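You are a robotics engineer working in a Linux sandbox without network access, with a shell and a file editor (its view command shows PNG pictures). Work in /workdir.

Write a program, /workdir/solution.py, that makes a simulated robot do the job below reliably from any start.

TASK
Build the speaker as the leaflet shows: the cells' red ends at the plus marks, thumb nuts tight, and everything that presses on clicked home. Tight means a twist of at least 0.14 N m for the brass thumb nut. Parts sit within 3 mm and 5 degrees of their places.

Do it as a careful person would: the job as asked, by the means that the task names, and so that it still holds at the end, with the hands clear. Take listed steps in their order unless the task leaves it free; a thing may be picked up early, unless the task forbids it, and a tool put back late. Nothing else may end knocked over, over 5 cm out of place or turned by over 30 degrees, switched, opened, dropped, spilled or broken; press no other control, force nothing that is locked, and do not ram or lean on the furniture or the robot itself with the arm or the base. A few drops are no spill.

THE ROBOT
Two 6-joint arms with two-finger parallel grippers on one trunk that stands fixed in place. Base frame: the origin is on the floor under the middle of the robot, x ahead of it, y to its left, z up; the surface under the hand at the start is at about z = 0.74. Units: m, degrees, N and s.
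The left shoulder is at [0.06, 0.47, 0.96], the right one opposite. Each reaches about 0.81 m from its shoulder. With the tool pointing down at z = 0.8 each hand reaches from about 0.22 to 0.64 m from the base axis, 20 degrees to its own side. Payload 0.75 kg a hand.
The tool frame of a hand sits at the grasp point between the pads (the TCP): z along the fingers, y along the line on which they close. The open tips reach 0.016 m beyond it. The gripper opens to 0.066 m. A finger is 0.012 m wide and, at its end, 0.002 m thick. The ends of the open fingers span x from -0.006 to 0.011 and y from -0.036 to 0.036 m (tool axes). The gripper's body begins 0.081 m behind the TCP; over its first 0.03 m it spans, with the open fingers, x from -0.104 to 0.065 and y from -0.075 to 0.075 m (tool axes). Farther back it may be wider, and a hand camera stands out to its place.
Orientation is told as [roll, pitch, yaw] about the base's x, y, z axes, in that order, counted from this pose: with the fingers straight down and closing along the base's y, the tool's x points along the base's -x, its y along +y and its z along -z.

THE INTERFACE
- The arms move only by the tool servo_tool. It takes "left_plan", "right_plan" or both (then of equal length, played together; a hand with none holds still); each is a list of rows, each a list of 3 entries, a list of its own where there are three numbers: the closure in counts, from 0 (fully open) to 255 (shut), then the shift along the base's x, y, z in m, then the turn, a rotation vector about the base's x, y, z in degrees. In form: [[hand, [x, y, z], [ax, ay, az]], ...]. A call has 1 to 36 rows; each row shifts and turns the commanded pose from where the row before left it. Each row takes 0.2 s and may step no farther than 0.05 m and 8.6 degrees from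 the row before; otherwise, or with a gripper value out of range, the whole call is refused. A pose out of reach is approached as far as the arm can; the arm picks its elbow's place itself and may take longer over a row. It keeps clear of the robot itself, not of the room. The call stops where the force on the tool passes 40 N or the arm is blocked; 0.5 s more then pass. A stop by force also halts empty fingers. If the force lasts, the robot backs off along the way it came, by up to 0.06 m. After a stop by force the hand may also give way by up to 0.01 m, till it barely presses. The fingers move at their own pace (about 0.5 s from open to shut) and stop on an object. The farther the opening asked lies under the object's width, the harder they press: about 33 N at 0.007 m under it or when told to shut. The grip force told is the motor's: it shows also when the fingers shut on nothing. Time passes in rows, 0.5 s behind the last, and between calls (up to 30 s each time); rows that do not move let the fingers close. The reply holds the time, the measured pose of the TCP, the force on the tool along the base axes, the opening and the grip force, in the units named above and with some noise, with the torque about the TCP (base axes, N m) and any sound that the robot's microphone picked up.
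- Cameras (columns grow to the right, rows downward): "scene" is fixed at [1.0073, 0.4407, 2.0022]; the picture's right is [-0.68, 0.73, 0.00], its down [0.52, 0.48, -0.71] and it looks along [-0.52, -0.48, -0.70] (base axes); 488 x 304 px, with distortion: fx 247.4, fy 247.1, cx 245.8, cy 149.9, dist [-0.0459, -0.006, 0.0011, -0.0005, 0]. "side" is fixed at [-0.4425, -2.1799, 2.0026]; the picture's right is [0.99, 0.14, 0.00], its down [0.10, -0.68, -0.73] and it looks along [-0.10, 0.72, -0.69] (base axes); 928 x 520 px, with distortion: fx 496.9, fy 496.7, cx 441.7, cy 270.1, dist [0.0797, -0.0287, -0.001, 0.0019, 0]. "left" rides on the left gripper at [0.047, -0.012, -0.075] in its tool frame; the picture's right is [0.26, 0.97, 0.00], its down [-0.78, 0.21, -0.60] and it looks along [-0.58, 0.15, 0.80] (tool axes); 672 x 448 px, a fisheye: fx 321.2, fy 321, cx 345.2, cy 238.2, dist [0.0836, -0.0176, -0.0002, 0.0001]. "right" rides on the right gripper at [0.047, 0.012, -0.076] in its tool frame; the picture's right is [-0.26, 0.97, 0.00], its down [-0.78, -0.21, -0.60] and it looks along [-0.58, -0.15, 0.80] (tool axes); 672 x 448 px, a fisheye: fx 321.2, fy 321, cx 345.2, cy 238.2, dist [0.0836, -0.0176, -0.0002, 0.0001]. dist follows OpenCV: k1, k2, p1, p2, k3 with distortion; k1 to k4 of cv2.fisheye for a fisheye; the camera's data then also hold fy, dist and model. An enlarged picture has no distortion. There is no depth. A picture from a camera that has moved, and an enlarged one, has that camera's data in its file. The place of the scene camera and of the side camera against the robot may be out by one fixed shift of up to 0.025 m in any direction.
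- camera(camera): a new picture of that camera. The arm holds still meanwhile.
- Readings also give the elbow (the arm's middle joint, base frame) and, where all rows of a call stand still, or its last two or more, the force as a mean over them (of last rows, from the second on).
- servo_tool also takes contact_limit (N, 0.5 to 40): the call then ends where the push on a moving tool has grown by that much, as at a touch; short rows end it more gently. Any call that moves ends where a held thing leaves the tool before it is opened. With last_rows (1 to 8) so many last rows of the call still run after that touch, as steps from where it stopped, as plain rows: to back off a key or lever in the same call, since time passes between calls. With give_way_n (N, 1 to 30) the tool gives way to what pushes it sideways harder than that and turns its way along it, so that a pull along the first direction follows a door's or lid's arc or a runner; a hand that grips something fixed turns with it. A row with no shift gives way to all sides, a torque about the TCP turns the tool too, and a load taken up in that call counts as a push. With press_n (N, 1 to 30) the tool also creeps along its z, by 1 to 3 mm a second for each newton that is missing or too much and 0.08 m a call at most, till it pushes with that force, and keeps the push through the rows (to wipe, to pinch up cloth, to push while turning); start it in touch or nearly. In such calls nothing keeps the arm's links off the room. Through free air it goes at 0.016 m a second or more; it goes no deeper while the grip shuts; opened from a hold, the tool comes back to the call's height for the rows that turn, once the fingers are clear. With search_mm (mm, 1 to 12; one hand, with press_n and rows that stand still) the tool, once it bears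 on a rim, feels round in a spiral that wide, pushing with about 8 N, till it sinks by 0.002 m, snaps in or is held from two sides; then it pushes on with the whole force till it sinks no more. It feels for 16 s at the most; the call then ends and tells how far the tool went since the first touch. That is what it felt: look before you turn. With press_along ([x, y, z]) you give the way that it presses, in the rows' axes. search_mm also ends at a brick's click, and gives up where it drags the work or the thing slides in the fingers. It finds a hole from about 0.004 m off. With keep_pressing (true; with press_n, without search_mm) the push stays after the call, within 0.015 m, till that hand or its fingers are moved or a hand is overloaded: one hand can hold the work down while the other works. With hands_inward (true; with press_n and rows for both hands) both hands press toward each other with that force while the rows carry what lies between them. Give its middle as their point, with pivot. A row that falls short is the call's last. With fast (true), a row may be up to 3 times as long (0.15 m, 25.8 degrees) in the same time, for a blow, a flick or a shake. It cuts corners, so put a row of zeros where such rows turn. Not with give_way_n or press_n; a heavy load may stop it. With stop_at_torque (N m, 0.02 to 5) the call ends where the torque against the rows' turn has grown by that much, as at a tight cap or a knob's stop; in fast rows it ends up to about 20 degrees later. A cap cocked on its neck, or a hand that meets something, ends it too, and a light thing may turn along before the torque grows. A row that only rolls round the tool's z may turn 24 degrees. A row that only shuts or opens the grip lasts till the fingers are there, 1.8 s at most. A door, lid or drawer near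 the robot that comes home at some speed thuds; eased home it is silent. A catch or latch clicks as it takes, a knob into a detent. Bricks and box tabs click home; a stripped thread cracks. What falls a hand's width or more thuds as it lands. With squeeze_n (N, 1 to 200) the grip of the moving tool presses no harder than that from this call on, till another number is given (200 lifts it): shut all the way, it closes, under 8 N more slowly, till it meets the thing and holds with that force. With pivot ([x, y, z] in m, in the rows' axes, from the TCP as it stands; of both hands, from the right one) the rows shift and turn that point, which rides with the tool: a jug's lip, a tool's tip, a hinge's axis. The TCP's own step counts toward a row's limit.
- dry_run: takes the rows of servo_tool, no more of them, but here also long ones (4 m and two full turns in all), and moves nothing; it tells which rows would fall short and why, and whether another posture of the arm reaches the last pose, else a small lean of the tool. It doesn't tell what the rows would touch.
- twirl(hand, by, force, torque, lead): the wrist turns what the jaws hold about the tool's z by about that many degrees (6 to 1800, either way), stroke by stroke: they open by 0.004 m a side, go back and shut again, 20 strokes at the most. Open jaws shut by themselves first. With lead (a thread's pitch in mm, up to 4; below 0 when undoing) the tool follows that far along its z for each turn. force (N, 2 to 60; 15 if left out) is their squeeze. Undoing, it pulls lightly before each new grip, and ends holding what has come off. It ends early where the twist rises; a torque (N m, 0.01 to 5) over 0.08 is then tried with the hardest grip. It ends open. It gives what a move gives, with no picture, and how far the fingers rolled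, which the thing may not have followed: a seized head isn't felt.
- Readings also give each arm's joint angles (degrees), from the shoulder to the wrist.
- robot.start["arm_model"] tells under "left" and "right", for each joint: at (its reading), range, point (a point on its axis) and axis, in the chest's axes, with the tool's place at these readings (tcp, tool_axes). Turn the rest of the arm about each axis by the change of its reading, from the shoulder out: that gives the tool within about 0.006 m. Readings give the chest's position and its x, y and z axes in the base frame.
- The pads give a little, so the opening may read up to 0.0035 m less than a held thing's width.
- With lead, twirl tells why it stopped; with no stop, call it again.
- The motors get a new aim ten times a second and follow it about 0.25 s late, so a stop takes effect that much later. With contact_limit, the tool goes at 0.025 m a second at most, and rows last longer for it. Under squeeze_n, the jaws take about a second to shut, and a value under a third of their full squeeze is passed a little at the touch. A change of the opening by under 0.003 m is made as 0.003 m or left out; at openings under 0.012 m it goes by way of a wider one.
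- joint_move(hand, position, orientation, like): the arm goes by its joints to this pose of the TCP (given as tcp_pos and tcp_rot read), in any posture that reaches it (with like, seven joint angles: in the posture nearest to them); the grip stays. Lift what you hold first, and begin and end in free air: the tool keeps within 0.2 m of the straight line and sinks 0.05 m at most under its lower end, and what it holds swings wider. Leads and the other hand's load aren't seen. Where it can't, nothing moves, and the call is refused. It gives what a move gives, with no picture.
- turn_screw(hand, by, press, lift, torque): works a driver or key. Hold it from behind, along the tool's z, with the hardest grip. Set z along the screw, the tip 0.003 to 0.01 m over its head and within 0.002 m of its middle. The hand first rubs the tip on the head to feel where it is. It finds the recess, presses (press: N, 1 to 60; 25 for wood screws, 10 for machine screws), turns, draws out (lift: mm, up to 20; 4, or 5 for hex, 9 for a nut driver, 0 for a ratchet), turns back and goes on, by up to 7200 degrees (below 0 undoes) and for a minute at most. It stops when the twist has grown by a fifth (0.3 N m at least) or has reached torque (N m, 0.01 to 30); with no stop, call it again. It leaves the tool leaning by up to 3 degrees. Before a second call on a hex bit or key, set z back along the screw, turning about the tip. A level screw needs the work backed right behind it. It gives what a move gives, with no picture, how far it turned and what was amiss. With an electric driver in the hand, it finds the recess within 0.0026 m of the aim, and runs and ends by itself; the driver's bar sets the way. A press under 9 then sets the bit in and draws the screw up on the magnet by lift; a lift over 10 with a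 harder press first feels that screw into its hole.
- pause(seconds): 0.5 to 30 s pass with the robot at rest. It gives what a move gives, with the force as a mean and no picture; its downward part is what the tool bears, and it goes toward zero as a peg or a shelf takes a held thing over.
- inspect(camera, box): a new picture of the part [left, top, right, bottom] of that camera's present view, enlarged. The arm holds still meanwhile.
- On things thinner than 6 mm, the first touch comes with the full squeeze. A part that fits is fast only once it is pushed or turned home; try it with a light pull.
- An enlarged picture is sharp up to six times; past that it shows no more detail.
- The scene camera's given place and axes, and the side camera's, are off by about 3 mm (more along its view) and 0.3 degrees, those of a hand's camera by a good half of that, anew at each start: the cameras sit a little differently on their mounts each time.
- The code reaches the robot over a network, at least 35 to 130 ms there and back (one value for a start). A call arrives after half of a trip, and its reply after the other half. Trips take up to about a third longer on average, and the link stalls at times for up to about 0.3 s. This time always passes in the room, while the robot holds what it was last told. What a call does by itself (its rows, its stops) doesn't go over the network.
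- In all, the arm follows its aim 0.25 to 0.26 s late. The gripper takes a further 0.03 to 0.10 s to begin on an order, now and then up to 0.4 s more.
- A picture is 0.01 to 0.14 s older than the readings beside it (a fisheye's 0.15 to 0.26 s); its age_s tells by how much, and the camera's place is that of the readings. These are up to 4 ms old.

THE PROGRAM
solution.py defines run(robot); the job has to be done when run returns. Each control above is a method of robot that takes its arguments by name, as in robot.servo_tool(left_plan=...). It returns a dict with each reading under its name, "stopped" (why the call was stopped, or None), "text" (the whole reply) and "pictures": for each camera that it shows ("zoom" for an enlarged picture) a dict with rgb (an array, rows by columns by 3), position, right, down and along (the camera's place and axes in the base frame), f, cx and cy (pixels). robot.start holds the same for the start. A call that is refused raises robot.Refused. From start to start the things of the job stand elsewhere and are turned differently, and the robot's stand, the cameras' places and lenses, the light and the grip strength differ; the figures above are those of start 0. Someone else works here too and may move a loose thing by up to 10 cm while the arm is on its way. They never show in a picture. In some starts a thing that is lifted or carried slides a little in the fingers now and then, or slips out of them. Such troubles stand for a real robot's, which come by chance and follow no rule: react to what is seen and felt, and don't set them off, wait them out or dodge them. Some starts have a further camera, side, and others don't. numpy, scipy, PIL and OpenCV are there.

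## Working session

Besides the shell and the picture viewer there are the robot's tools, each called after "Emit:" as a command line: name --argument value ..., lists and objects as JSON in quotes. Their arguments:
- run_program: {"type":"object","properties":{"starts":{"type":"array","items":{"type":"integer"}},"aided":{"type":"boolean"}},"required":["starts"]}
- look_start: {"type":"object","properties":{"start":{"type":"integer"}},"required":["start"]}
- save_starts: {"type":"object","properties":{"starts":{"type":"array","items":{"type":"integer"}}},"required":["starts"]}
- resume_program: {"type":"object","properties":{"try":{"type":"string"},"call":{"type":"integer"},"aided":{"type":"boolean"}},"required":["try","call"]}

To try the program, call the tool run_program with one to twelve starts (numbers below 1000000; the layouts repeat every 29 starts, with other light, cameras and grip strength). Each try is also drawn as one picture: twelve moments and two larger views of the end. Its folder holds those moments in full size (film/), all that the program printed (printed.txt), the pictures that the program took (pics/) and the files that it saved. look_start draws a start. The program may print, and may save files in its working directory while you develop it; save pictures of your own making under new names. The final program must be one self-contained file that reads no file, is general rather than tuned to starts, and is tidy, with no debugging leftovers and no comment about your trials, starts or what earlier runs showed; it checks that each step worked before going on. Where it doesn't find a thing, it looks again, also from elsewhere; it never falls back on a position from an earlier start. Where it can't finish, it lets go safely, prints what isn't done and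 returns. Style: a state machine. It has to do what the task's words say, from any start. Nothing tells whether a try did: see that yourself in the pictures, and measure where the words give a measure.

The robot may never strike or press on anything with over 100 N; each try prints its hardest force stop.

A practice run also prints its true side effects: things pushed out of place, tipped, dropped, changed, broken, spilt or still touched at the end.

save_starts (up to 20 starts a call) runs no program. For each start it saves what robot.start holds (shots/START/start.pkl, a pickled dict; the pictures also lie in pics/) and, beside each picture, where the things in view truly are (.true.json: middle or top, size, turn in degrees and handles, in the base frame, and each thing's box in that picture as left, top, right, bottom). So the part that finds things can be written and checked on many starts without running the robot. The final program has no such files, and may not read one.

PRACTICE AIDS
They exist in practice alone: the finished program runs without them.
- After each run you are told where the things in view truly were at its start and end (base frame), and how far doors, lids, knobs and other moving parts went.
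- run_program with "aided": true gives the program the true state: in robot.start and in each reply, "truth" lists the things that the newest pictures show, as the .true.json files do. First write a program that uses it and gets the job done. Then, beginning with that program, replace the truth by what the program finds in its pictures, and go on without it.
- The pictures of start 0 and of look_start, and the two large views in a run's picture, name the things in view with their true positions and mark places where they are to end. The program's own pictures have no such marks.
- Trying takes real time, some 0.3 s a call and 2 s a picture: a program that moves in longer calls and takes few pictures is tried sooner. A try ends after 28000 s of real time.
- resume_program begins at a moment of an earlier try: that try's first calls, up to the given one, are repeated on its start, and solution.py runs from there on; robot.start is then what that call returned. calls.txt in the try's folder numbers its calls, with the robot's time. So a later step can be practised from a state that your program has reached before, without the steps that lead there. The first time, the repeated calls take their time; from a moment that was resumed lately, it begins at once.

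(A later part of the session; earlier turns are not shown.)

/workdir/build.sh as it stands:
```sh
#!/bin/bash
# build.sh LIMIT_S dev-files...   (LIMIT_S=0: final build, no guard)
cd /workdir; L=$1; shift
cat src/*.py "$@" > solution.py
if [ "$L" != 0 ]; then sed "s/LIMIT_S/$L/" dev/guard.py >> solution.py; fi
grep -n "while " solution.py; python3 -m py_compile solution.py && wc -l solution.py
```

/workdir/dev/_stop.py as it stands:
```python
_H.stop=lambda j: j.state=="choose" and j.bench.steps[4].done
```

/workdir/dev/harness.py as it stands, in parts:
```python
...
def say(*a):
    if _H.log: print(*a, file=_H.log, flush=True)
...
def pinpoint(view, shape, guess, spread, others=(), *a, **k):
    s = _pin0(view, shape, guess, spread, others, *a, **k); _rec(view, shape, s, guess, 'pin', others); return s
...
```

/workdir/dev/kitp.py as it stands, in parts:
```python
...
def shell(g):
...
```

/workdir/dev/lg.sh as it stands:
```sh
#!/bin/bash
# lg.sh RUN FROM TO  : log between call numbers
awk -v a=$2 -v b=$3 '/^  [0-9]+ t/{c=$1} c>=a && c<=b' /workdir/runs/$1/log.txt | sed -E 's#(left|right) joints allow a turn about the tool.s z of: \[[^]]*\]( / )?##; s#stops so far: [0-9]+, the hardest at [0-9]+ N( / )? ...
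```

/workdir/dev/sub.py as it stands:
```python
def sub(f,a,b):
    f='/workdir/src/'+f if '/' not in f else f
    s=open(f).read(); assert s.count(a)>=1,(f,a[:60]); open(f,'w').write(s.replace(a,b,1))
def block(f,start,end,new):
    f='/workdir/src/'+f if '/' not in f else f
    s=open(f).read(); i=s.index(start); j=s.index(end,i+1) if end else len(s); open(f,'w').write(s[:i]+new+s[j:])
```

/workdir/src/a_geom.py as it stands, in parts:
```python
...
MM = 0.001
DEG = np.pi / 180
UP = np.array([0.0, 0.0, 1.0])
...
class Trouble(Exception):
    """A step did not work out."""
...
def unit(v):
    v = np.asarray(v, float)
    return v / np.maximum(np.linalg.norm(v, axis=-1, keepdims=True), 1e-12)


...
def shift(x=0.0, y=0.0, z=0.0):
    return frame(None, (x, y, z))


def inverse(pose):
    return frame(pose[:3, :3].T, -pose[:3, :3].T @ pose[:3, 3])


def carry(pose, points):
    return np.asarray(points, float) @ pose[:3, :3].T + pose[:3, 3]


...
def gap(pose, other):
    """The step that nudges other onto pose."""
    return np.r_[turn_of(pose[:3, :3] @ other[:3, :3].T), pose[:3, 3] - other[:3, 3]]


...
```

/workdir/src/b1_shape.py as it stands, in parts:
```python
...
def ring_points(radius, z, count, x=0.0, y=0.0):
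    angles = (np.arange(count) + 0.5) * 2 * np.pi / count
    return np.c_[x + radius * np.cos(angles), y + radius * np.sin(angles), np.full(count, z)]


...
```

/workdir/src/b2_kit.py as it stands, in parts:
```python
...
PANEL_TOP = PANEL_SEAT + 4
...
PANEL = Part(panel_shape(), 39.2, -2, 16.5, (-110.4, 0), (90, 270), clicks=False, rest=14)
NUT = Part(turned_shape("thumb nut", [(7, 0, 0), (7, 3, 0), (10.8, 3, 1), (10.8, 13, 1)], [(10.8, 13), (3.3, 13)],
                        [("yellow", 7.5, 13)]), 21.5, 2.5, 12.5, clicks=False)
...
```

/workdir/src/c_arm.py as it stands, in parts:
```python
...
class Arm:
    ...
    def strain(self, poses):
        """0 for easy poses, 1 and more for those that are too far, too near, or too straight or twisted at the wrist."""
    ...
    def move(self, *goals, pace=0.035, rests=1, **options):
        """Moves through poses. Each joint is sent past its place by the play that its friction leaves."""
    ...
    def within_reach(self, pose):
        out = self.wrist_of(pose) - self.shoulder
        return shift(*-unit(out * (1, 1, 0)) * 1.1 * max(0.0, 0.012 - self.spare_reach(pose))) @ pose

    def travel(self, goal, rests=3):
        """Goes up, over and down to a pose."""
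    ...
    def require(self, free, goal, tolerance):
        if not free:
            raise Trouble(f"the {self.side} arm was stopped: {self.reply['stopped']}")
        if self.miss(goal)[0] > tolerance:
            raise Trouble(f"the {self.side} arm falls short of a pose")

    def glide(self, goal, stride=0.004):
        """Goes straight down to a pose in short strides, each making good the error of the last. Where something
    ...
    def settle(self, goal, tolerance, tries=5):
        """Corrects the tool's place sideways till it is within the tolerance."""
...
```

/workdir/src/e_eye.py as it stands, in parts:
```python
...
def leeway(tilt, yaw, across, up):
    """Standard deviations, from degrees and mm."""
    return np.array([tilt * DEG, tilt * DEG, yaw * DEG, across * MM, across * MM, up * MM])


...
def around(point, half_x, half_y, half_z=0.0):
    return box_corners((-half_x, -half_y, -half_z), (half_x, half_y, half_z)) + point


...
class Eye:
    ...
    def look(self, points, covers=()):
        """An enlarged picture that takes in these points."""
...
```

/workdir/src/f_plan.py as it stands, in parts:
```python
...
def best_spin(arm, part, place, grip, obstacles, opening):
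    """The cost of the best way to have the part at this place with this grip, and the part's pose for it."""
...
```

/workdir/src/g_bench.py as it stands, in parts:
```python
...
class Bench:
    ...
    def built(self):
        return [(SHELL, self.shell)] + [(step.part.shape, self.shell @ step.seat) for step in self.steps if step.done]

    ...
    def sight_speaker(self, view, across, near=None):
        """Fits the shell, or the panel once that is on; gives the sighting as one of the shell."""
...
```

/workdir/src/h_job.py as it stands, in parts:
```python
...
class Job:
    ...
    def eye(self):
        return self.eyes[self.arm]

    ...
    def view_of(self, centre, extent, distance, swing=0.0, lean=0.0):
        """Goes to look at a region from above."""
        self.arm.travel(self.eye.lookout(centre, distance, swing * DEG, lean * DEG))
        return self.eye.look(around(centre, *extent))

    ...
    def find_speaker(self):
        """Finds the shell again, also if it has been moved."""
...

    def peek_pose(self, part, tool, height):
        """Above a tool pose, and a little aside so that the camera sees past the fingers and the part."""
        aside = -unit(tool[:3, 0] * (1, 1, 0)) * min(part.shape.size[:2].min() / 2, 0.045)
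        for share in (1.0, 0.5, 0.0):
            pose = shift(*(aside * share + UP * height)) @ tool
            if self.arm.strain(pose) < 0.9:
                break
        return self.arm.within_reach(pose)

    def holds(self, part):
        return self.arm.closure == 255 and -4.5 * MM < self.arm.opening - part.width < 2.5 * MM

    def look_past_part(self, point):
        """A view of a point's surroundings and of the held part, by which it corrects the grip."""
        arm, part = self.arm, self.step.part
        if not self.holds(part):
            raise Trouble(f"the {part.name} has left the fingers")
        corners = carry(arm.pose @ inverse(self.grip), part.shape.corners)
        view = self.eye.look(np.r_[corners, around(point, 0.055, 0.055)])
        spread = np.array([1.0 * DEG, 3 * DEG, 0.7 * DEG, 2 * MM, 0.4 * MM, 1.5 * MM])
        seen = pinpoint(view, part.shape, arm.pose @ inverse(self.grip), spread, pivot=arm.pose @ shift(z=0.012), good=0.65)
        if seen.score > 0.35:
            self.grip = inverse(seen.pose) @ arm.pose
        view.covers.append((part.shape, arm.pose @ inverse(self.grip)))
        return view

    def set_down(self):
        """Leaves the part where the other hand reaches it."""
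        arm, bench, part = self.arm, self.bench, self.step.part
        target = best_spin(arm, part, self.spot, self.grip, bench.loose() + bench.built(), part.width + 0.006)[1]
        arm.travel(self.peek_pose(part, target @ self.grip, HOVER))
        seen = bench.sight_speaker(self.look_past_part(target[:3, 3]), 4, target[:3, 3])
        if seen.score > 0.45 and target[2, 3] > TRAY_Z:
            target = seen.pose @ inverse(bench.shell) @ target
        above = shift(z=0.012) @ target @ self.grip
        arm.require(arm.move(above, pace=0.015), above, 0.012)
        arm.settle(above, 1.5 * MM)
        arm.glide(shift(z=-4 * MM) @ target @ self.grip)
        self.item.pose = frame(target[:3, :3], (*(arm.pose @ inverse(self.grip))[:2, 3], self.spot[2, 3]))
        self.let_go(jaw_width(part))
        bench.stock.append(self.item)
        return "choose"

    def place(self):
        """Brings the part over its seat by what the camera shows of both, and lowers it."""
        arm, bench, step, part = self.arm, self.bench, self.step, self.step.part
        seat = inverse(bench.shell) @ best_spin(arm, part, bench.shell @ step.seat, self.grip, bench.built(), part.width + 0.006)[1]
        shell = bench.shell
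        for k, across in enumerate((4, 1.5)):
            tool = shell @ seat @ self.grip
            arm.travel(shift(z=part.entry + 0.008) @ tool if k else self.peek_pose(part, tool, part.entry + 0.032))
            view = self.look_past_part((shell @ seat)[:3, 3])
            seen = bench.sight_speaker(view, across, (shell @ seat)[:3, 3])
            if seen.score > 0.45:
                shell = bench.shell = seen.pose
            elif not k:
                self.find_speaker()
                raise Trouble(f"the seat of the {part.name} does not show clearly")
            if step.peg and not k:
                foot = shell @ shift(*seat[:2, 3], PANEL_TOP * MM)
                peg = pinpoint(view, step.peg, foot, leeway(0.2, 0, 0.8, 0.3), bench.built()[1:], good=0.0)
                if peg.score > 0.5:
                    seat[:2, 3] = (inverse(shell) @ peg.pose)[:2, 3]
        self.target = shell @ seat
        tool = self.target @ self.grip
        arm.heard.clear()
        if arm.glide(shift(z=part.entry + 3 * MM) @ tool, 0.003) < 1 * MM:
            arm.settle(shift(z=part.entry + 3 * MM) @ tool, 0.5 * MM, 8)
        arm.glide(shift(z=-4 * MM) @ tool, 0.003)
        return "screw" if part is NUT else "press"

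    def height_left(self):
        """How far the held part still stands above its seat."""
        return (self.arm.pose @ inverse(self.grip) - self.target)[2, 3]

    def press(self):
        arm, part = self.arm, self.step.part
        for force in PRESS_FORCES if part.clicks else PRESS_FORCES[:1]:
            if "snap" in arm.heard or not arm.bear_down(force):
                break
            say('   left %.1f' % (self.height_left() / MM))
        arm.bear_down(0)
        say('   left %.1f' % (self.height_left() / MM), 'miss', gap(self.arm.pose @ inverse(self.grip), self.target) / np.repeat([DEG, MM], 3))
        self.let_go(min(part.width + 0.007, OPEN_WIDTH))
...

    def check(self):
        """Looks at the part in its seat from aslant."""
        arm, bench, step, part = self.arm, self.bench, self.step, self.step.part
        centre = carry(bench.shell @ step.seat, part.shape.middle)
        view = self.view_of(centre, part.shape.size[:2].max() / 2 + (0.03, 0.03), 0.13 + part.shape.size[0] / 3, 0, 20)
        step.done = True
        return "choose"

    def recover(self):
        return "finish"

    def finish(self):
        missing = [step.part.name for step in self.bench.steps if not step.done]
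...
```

View /tmp/a.png

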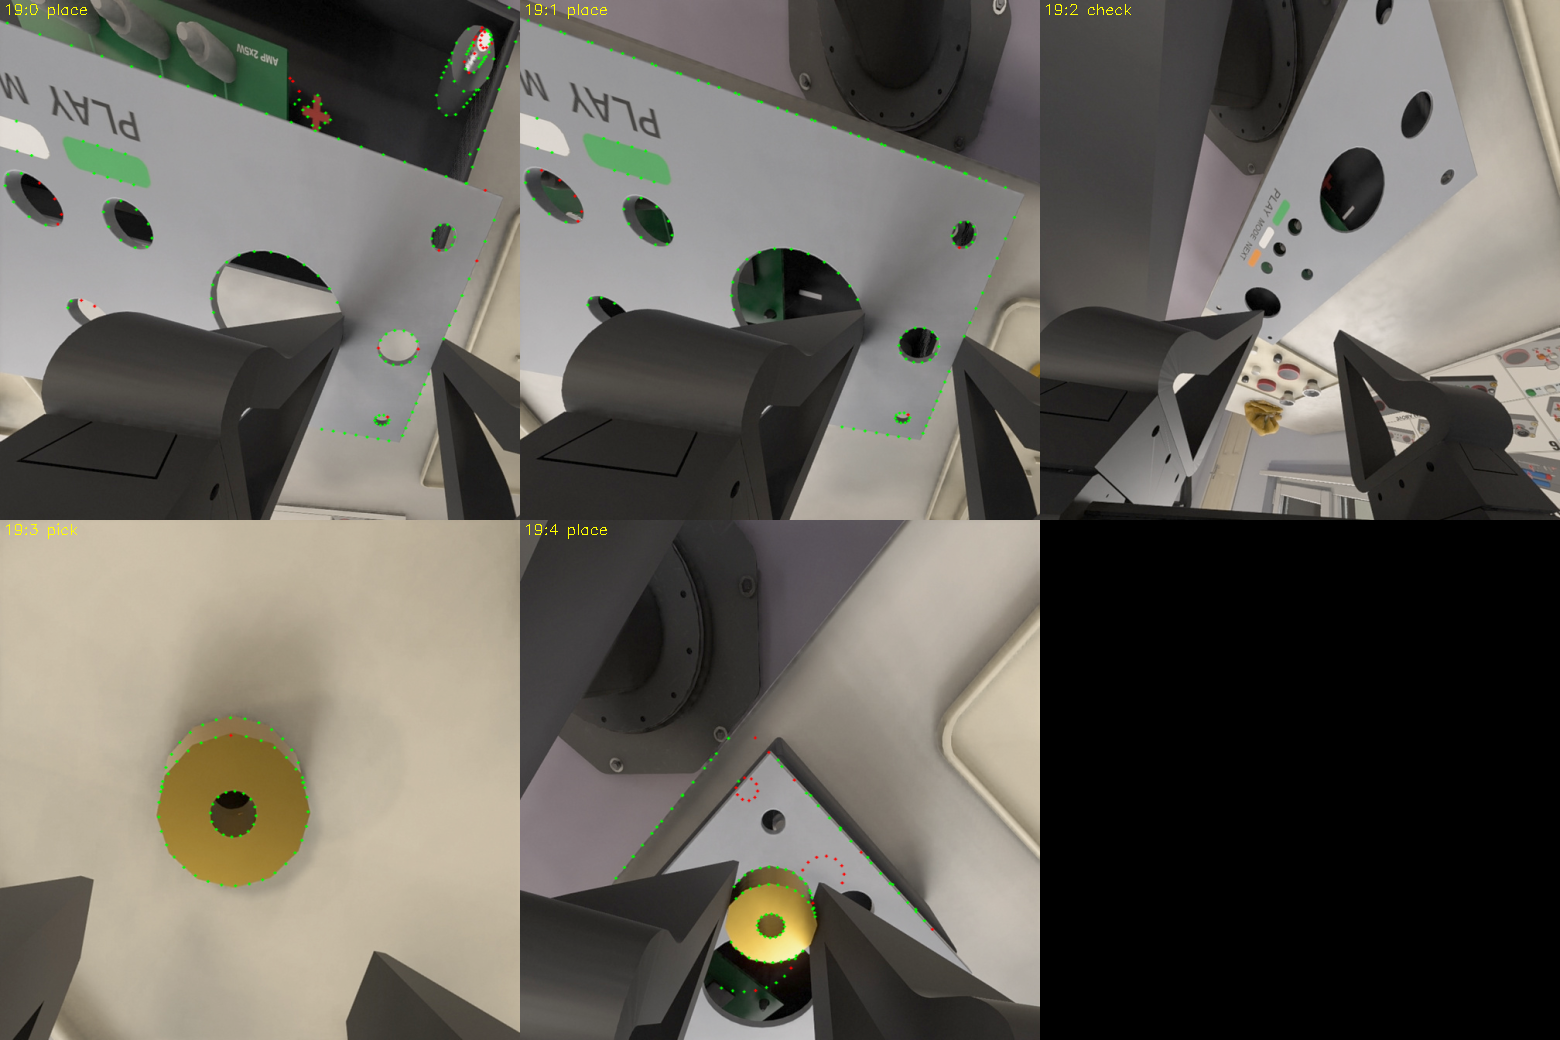

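```bash
cd /workdir; python3 - <<'E'
import sys; sys.path.insert(0,'dev')
from sub import *
block('h_job.py','    def peek_pose(','    def holds(','''    def peek_pose(self, part, tool, height, aside=None):
        """Above a tool pose, and a little aside so that the camera sees past the fingers and the part."""
        if aside is None:
            aside = -unit(tool[:3, 0] * (1, 1, 0)) * min(part.shape.size[:2].min() / 2, 0.045)
        for share in (1.0, 0.8, 0.5, 0.0):
            pose = shift(*(aside * share + UP * height)) @ tool
            if self.arm.strain(pose) < 0.9:
                break
        return self.arm.within_reach(pose)

''')
block('h_job.py','    def look_past_part(','    def set_down(','''    def look_past_part(self, points):
        """A view of these points and of the held part, by which it corrects the grip."""
        arm, part = self.arm, self.step.part
        if not self.holds(part):
            raise Trouble(f"the {part.name} has left the fingers")
        corners = carry(arm.pose @ inverse(self.grip), np.clip(part.shape.corners, part.spot - 0.09, part.spot + 0.09))
        view = self.eye.look(np.r_[corners, points])
        spread = np.array([1.0 * DEG, 3 * DEG, 0.7 * DEG, 2 * MM, 0.4 * MM, 1.5 * MM])
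        seen = pinpoint(view, part.shape, arm.pose @ inverse(self.grip), spread, pivot=arm.pose @ shift(z=0.012), good=0.65)
        if seen.score > 0.35:
            self.grip = inverse(seen.pose) @ arm.pose
        view.covers.append((part.shape, arm.pose @ inverse(self.grip)))
        return view

''')
sub('h_job.py','self.look_past_part(target[:3, 3])','self.look_past_part(around(target[:3, 3], 0.055, 0.055))')
block('h_job.py','    def place(self):','    def height_left(','''    def place(self):
        """Brings the part over its seat by what the camera shows of both."""
        arm, bench, step, part = self.arm, self.bench, self.step, self.step.part
        seat = inverse(bench.shell) @ best_spin(arm, part, bench.shell @ step.seat, self.grip, bench.built(), part.width + 0.006)[1]
        for k, across in enumerate((4, 1.0)[:1 if part is PANEL else 2]):
            tool, spot = bench.shell @ seat @ self.grip, carry(bench.shell @ seat, part.spot * (1, 1, 0))
            aside = bench.shell[:3, 0] * 0.085 if part is PANEL else None
            arm.travel(shift(z=part.entry + 0.01) @ tool if k else self.peek_pose(part, tool, part.entry + 0.028, aside))
            view = self.look_past_part(around(spot, 0.055, 0.055))
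            seen = bench.sight_speaker(view, across, spot)
            if seen.score > 0.55 and seen.shown > 0.3:
                bench.shell = seen.pose
            elif not k:
                self.find_speaker()
                raise Trouble(f"the seat of the {part.name} does not show clearly")
            if step.peg and not k:
                foot = bench.shell @ shift(*seat[:2, 3], PANEL_TOP * MM)
                peg = pinpoint(view, step.peg, foot, leeway(0.2, 0.1, 0.8, 0.3), bench.built()[1:], good=0.0)
                if peg.score > 0.5:
                    seat[:2, 3] = (inverse(bench.shell) @ peg.pose)[:2, 3]
        self.target = bench.shell @ seat
        return "insert"

    def insert(self):
        """Lowers the part; where it comes down on a rim, lifts it and tries a little to the side."""
        arm, part = self.arm, self.step.part
        arm.heard.clear()
        for k, offset in enumerate(np.r_[np.zeros((1, 3)), ring_points(1.5 * MM, 0, 6)[[0, 3, 1, 4, 2, 5]]]):
            tool = shift(*offset) @ self.target @ self.grip
            above = shift(z=part.entry + 3.5 * MM) @ tool
            arm.require(arm.move(above, pace=0.015), above, 0.012)
            arm.settle(above, 0.5 * MM, 8)
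            say('   above', gap(arm.pose, above) / np.repeat([DEG, MM], 3))
            arm.glide(shift(z=-4 * MM) @ tool, 0.003)
            say('   left %.1f' % (self.height_left() / MM), 'miss', gap(self.arm.pose @ inverse(self.grip), self.target) / np.repeat([DEG, MM], 3))
            if "snap" in arm.heard or self.height_left() < part.entry - 2.5 * MM:
                return "screw" if part is NUT else "press"
        raise Trouble(f"the {part.name} does not go in")

''')
block('h_job.py','    def check(self):','    def recover(','''    def check(self):
        """Looks at the part in its seat from aslant."""
        arm, bench, step, part = self.arm, self.bench, self.step, self.step.part
        seat = bench.shell @ step.seat
        centre = carry(seat, part.shape.middle)
        view = self.view_of(centre, np.ptp(carry(seat, part.shape.corners), axis=0)[:2] / 2 + 0.035, 0.15 + part.shape.size[0] / 2)
        step.done = True
        seen = bench.sight_speaker(view, 3, centre)
        pinpoint(view, part.shape, seen.pose @ step.seat, leeway(3, 2, 1.5, 3), [thing for thing in bench.built() if thing[0] is not part.shape])
        return "choose"

''')
E
./build.sh 900 dev/harness.py dev/_stop.py dev/_res.py
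```

```text
1798 solution.py
```

Emit:
resume_program --try "018_start19" --call 233

```text
start 19: the program ran to its end; ended at 410 s after 88 calls; force stops 0; side effects: kit nut is still touched; picture: runs/023_start19/film.png
truly, at the start (base frame, m): speaker shell middle [0.473, -0.011, 0.77], turned -86.0 degrees; amplifier board middle [0.305, 0.396, 0.77], turned -48.0 degrees; speaker front panel middle [0.499, 0.328, 0.76], turned -84.0 degrees; speaker driver middle [0.542, -0.258, 0.763], turned -89.0 degrees; speaker driver middle [0.543, -0.378, 0.763], turned -89.0 degrees; lithium cell middle [0.429, 0.251, 0.753], turned -84.0 degrees; lithium cell middle [0.381, 0.246, 0.753], turned -84.0 degrees; brass thumb nut middle [0.309, 0.336, 0.75], turned 96.0 degrees; brass thumb nut middle [0.315, 0.278, 0.75], turned 96.0 degrees; brass thumb nut middle [0.321, 0.221, 0.75], turned 96.0 degrees; round grille middle [0.457, -0.259, 0.752], turned 91.0 degrees; tweeter middle [0.399, -0.224, 0.755], turned 97.0 degrees; round grille middle [0.458, -0.379, 0.752], turned 91.0 degrees; tweeter middle [0.391, -0.39, 0.755], turned 91.0 degrees; volume knob middle [0.391, -0.32, 0.753], turned 91.0 degrees; green button cap middle [0.338, -0.376, 0.751], turned 91.0 degrees
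truly, at the end (base frame, m): speaker shell middle [0.287, -0.002, 0.77], turned -90.0 degrees; amplifier board middle [0.287, -0.002, 0.784], turned -90.0 degrees; speaker front panel middle [0.287, -0.001, 0.788], turned -91.0 degrees; speaker driver middle [0.542, -0.258, 0.763], turned -89.0 degrees; speaker driver middle [0.543, -0.378, 0.763], turned -89.0 degrees; lithium cell middle [0.27, -0.002, 0.759], turned -91.0 degrees; brass thumb nut middle [0.314, 0.279, 0.75], turned 96.0 degrees; brass thumb nut middle [0.249, 0.117, 0.806], turned 75.0 degrees; round grille middle [0.457, -0.259, 0.752], turned 91.0 degrees; tweeter middle [0.399, -0.224, 0.755], turned 97.0 degrees; round grille middle [0.458, -0.379, 0.752], turned 91.0 degrees; tweeter middle [0.391, -0.39, 0.755], turned 91.0 degrees; volume knob middle [0.391, -0.32, 0.753], turned 91.0 degrees; green button cap middle [0.338, -0.376, 0.751], turned 91.0 degrees; white button cap middle [0.345, -0.242, 0.751], turned 166.0 degrees; orange button cap middle [0.338, -0.321, 0.751], turned 91.0 degrees
insert: the thumb nut does not go in
Not done: thumb nut, thumb nut, thumb nut, thumb nut, driver, driver, grille, grille, tweeter, tweeter, volume knob, green cap, white cap, orange cap
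calls 321 pics 6 sim 410 real 169
```

```bash
cd /workdir; dev/lg.sh 023_start19 235 290 170; grep -E "^   (left|above)" runs/023_start19/log.txt | tail -12;  python3 dev/vw.py 023_start19 "[0,1,3,4]" 520 4
```

```text
 235 t321 l n4 d[-0.5 -1.6 -32.1] -> p[297.7 28.3 846.6] F[0.4 -0.7 2.2] T[0.37 0.04 -0.05] o37.7 g33 
 view 0 left call 236 (299.1 22.5 846.8 | 0.5 -0.6 -98.5)
 pin front panel s0.97 a0.97 sh0.83 t1.00 (296.2 -88.2 835.0 | -0.8 0.5 -90.6) d[-0.21 -0.5 -0.15 1.29 -0.16 2.13]
 pin shell s0.86 a0.86 sh0.89 t1.00 (290.8 -4.0 745.5 | -0.1 0.5 -90.9) d[-0.01 -0.06 0.14 -0.57 0.24 1.62]
STATE insert call 236 step 3 front panel left t321 real18
 237 t324 l n7 d[-4.2 83.4 -17.7] -> p[290.4 113.3 819.2] F[6.4 -10.5 -5.] T[0.38 0.07 -0.05] o37.7 g33 
 238 t325 l n2 d[1.5 1.1 -7.7] -> p[291.8 114.5 818.7] F[-4.1 4. 0.] T[-0.05 -0.19 -0.06] o37.7 g33 
 239 t326 l n2 d[-1.7 -2. -0.3] -> p[292. 114.3 818.9] F[-4.7 8.3 0.5] T[0.02 -0.11 -0.02] o37.7 g33 
 240 t327 l n2 d[-0.4 -0.9 -0.3] -> p[292.2 113.8 819.1] F[-4.7 7.8 -0.3] T[-0.02 -0.18 -0.07] o37.7 g33 
 241 t328 l n2 d[-0.6 -0.4 -0.3] -> p[290.6 112.2 818.8] F[-4.2 7.1 -0.6] T[-0.08 -0.05 0.04] o37.7 g33 
 242 t328 l n2 d[1.6 1.7 4.] -> p[290.7 112.7 818.9] F[2.6 -4.4 -1.6] T[0.36 0.03 -0.08] o37.7 g33 
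 243 t330 l n2 d[1.8 0.7 1.2] -> p[292.6 113.5 819.] F[3.4 -7.2 -3.7] T[0.3 0.2 0.04] o37.7 g32 
 244 t330 l n2 d[-2.8 -0.1 -2.7] -> p[292.5 113.7 818.5] F[3.1 -5.6 -2.] T[0.33 0.16 -0.01] o37.7 g33 
 245 t331 l n2 d[-0.6 -0.8 -3.5] -> p[292.2 113.6 818.5] F[-0.9 2.2 0.9] T[0.3 -0.04 -0.03] o37.7 g32 
 above [-0.11 -0.05 -0.2 0.57 0.16 0.12]
 246 t332 l n2 d[-1.6 1. -5.] -> p[290.4 112.5 815.6] F[0.1 0.5 2.1] T[0.3 0.15 0.04] o37.7 g33 
 247 t333 l n2 d[1.4 1.3 -3.1] -> p[291.2 112.4 813.3] F[1.7 -0.8 2.4] T[0.34 0.09 -0.02] o37.7 g33 
 248 t334 l n2 d[0.9 0.6 -2.7] -> p[291.9 112.7 811.3] F[0.2 -1.9 2.4] T[0.34 0.06 -0.07] o37.7 g32 
 249 t335 l n2 d[-0.4 0.2 -2.9] -> p[290.7 113.2 807.1] F[-3.2 4.6 1.1] T[-0.25 -0.17 -0.04] o37.7 g33 
 250 t336 l n2 d[0.2 1.6 -4.2] -> p[290.8 113.2 804.4] F[0.7 -1.9 3.3] T[0.27 0.14 0.03] o37.7 g33 
 251 t337 l n2 d[0.6 0.4 -3.1] -> p[291.4 113.2 801.4] F[0.5 -2.1 2.6] T[0.34 0.07 0.01] o37.7 g33 
 252 t338 l n2 d[-1.2 -0.4 -3.] -> p[292. 113.2 800.6] F[1.4 -2.3 10.7] T[0.33 0.34 0.07] o37.7 g33 
 left 2.8 miss [-0.27 0.05 -0.2 0.1 -0.46 2.82]
STATE press call 252 step 3 front panel left t338 real57
 253 t339 l n3 d[0.7 0.2 1.3] -> p[292. 113.2 800.5] F[2.1 -3.8 9.8] T[0.4 0.28 -0.01] o37.7 g34 
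 left 2.7
 254 t341 l n4 d[1.5 -2.4 4.5] -> p[292. 113.2 800.5] F[-0.1 -1.9 1.5] T[-0.22 0.27 0.04] o37.7 g33 
 left 2.7 miss [-0.26 0.03 -0.16 0.18 -0.46 2.7]
 255 t342 l n4 d[0. 0. 0.] -> p[292.5 113.7 800.6] F[-0.3 -0.1 0.8] T[-0.02 0.07 0.07] o46.7 g0 
 256 t344 l n4 d[1.7 -2.4 51.2] -> p[292.9 115.5 840.8] F[0.7 0.3 -5.5] T[-0.15 -0.11 -0.02] o46.7 g0 
STATE check call 256 step 3 front panel left t344 real73
 257 t346 l n12 d[7.7 -109.4 139.2] -> p[305.1 1.4 988.5] F[-7.1 12.6 -4.6] T[-0.12 -0.23 0.06] o46.7 g0 
 view 1 left call 258 (306.2 -3.4 987.7 | 0.8 -4.3 -96.4)
 pin front panel s0.95 a0.95 sh1.80 t1.00 (291.4 -1.8 787.5 | -0.0 0.4 -91.0) d[0.09 0.08 -0.12 0.74 1.85 -1.49]
 pin front panel s0.96 a0.96 sh1.72 t1.00 (291.4 -1.8 787.4 | 0.3 0.3 -91.0) d[0.09 0.36 -0.02 0.01 -0.03 -0.09]
STATE choose call 258 step 3 front panel left t346 real76
 plan left lean 0 spot None
STATE pick call 258 step 4 thumb nut left t346 real76
 259 t348 l n4 d[0. 0. 0.] -> p[305.1 1.3 988.5] F[-2.8 4.6 -0.3] T[0.07 0. 0.03] o33.7 g0 
 260 t350 l n8 d[29. 216.9 -112.4] -> p[331.5 217.8 874.2] F[7. -7.1 -2.8] T[0.06 0.16 0.06] o33.7 g0 
 261 t352 l n6 d[-3.4 0.6 -77.6] -> p[330. 218. 804.8] F[0.7 -0.3 3.6] T[0.11 0.24 0.08] o33.7 g0 
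 view 2 left call 262 (334.9 212.5 808.1 | 0.3 0.0 43.7)
 pin thumb nut s0.99 a0.99 sh1.00 t1.00 (327.8 218.6 747.5 | -0.2 0.2 -40.0) d[-0.17 -0.13 0. -0.47 0.42 4.02]
 263 t354 l n4 d[5.5 -3.7 13.] -> p[329.3 218.5 806.3] F[-0.3 -0.5 -6.1] T[-0.08 -0.21 -0.07] o33.7 g0 
 view 3 left call 264 (333.9 212.9 809.5 | -0.2 0.2 -34.1)
 pin thumb nut s1.00 a1.00 sh1.00 t1.00 (327.5 218.4 747.6 | -0.2 0.3 -40.0) d[-0.12 -0.1 0. -0.26 -0.22 0.05]
 265 t355 l n4 d[-12.8 9.7 -38.9] -> p[322.7 223.2 779.4] F[1. -0.9 3.5] T[0.1 0.21 0.07] o33.7 g0 
 266 t356 l n2 d[-1. 2.8 -1.] -> p[322.2 225.6 777.5] F[0.5 -0.3 3.7] T[-0.14 -0.18 0.] o33.7 g0 
 267 t357 l n2 d[1.8 -2.8 -5.3] -> p[320.4 225.3 771.4] F[-2.5 2.8 4.1] T[0.2 0.11 -0.08] o33.7 g0 
 268 t358 l n2 d[0.9 1.7 -6.7] -> p[323. 225.5 765.6] F[0. 0.5 4.4] T[0.11 0.18 0.05] o33.7 g0 
 269 t359 l n2 d[-1.7 -0.5 -3.] -> p[320.7 225.9 762.6] F[-0.9 1.3 3.6] T[0.15 0.06 -0.06] o33.7 g0 
 270 t360 l n2 d[2.5 -0.7 0.7] -> p[321.2 225.4 762.4] F[-4.6 3.6 3.] T[-0.04 0.08 0.07] o33.7 g0 
 271 t361 l n4 d[0. 0. 0.] -> p[321.8 224.9 762.] F[-1.3 1.3 4.3] T[0.02 0.15 0.06] o20.8 g32 
 272 t363 l n6 d[2.8 -2.6 54.] -> p[321.8 226.2 807.4] F[-0.1 -0.1 -7.1] T[-0.14 -0.11 0.03] o20.8 g33 
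STATE place call 272 step 4 thumb nut left t363 real95
 273 t365 l n6 d[-70. -113.8 56.7] -> p[255.6 111.9 870.5] F[-4.7 7.7 -0.1] T[-0.1 -0.21 -0.06] o20.8 g33 
 274 t366 l n4 d[-1.9 1.4 -25.2] -> p[256.4 109.9 849.6] F[0.7 -1. 3.7] T[0.18 0.1 -0.02] o20.8 g33 
 view 4 left call 275 (258.5 104.6 851.9 | 0.3 -0.9 -79.6)
 pin thumb nut s1.00 a1.00 sh0.79 t1.00 (259.6 103.2 834.9 | -0.8 1.6 -61.0) d[-0.89 -0.38 -0. 1.04 -1.4 1.12]
 pin front panel s0.71 a0.71 sh0.45 t1.00 (291.5 -3.4 788.3 | -0.0 0.7 -91.0) d[-0.19 0.07 -0.16 0.78 0.17 -0.73]
 pin stud s0.52 a0.52 sh1.00 t1.00 (252.8 114.7 790.8 | -0.0 0.7 -91.0) d[-0.01 -0. 0. 0.29 0.37 0.]
 276 t368 l n4 d[-5.5 12.4 -21.6] -> p[250.4 121.5 828.] F[0.4 -2. 3.9] T[0.22 0.05 -0.1] o20.8 g33 
 view 5 left call 277 (252.6 115.4 830.7 | -0.5 0.2 21.9)
 pin thumb nut s0.98 a0.98 sh0.79 t1.00 (253.4 114.2 813.5 | 0.1 0.4 -61.1) d[0.14 0.07 -0. 0.04 0. -0.16]
 pin front panel s0.59 a0.86 sh0.21 t0.70 (291.7 -5.0 787.9 | 0.2 0.4 -91.0) d[0.34 0.25 -0.02 0.23 -1.6 -0.35]
STATE insert call 277 step 4 thumb nut left t368 real104
 278 t369 l n2 d[-1.7 0.3 -7.2] -> p[249.8 122.3 821.1] F[0.9 -1.5 3.7] T[0.15 0.17 0.06] o20.8 g34 
 above [0.13 0.16 -0.09 0.15 -0.42 -0.1]
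 279 t370 l n2 d[0.3 1. -3.5] -> p[249.6 122.3 819.3] F[0.2 -0.7 13.4] T[0.1 0.2 0.06] o20.8 g33 
 left 14.1 miss [0.12 0.13 -0.12 -0.08 -0.41 14.11]
 280 t371 l n2 d[3.7 -0.5 11.] -> p[250.5 123.5 819.4] F[4. -8.6 -4.7] T[-0.16 0.05 0.06] o20.8 g33 
 above [-0.28 -0.19 0.12 -0.45 0.02 -1.73]
 281 t372 l n2 d[-0.4 0.2 -10.8] -> p[250.5 123.6 819.5] F[-3.1 3.8 8.6] T[0.02 0.18 0.03] o20.8 g33 
 282 t373 l n2 d[0.4 -0.2 10.8] -> p[250.5 123.8 819.4] F[4.6 -8.8 -3.1] T[0.15 0.19 0.07] o20.8 g33 
 left 14.3 miss [-0.29 -0.24 0.01 0.93 0.98 14.29]
 283 t374 l n2 d[-4. -2.7 2.7] -> p[247.8 126.1 819.5] F[0.4 -0.1 -6.4] T[-0.15 -0.15 -0.03] o20.8 g32 
 284 t375 l n2 d[1. -4.9 -0.5] -> p[247.7 121.5 821.3] F[-0.8 2.4 -3.1] T[0.07 0.1 0.03] o20.8 g33 
 285 t376 l n2 d[1.6 2.1 -0.2] -> p[248. 121.2 821.6] F[-2. 2.4 -3.] T[-0.24 -0.04 0.04] o20.8 g33 
 286 t377 l n2 d[0.4 0.8 -0.3] -> p[248.8 121.2 823.2] F[-3.1 4.9 -1.9] T[-0.19 -0.15 0.] o20.8 g33 
 287 t378 l n2 d[-1.2 1.4 0.9] -> p[248.4 121.4 821.9] F[4.8 -7.7 -2.8] T[0.2 0.02 -0.05] o20.8 g33 
 288 t378 l n2 d[0.4 0.2 -1.2] -> p[248.3 122.1 822.3] F[-1.1 1.1 -2.7] T[-0.2 -0.14 -0.02] o20.8 g32 
 above [-0.05 0.06 -0.09 -0.09 0.14 1.13]
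 289 t380 l n2 d[-0.8 1. -4.9] -> p[248.8 121. 821.7] F[1.6 -3.5 1.5] T[0.24 0.11 -0.04] o20.8 g33 
 290 t380 l n2 d[0.6 -0.2 -1.7] -> p[248.9 121.3 821.4] F[-1.9 2.5 1.5] T[-0.15 0.01 0.05] o20.8 g33 
   above [-0.28 -0.19  0.12 -0.45  0.02 -1.73]
   left 14.3 miss [-0.29 -0.24  0.01  0.93  0.98 14.29]
   above [-0.05  0.06 -0.09 -0.09  0.14  1.13]
   left 14.1 miss [ 0.12 -0.05  0.01 -0.98 -0.62 14.14]
   above [-0.11 -0.07 -0.04  0.26 -0.35 -1.54]
   left 14.2 miss [-0.01  0.16 -0.19 -0.35  2.03 14.16]
   above [ 0.13  0.02  0.01 -0.4   0.09  0.99]
   left 14.0 miss [-0.11  0.01 -0.19  0.73 -1.26 14.03]
   above [ 0.09  0.02 -0.08 -0.46  0.17 -1.74]
   left 14.2 miss [-0.01 -0.04 -0.1  -1.05  0.73 14.16]
   above [-0.02  0.08  0.   -0.26 -0.04  1.11]
   left 14.3 miss [ 0.01  0.   -0.1   1.05 -0.63 14.31]
```

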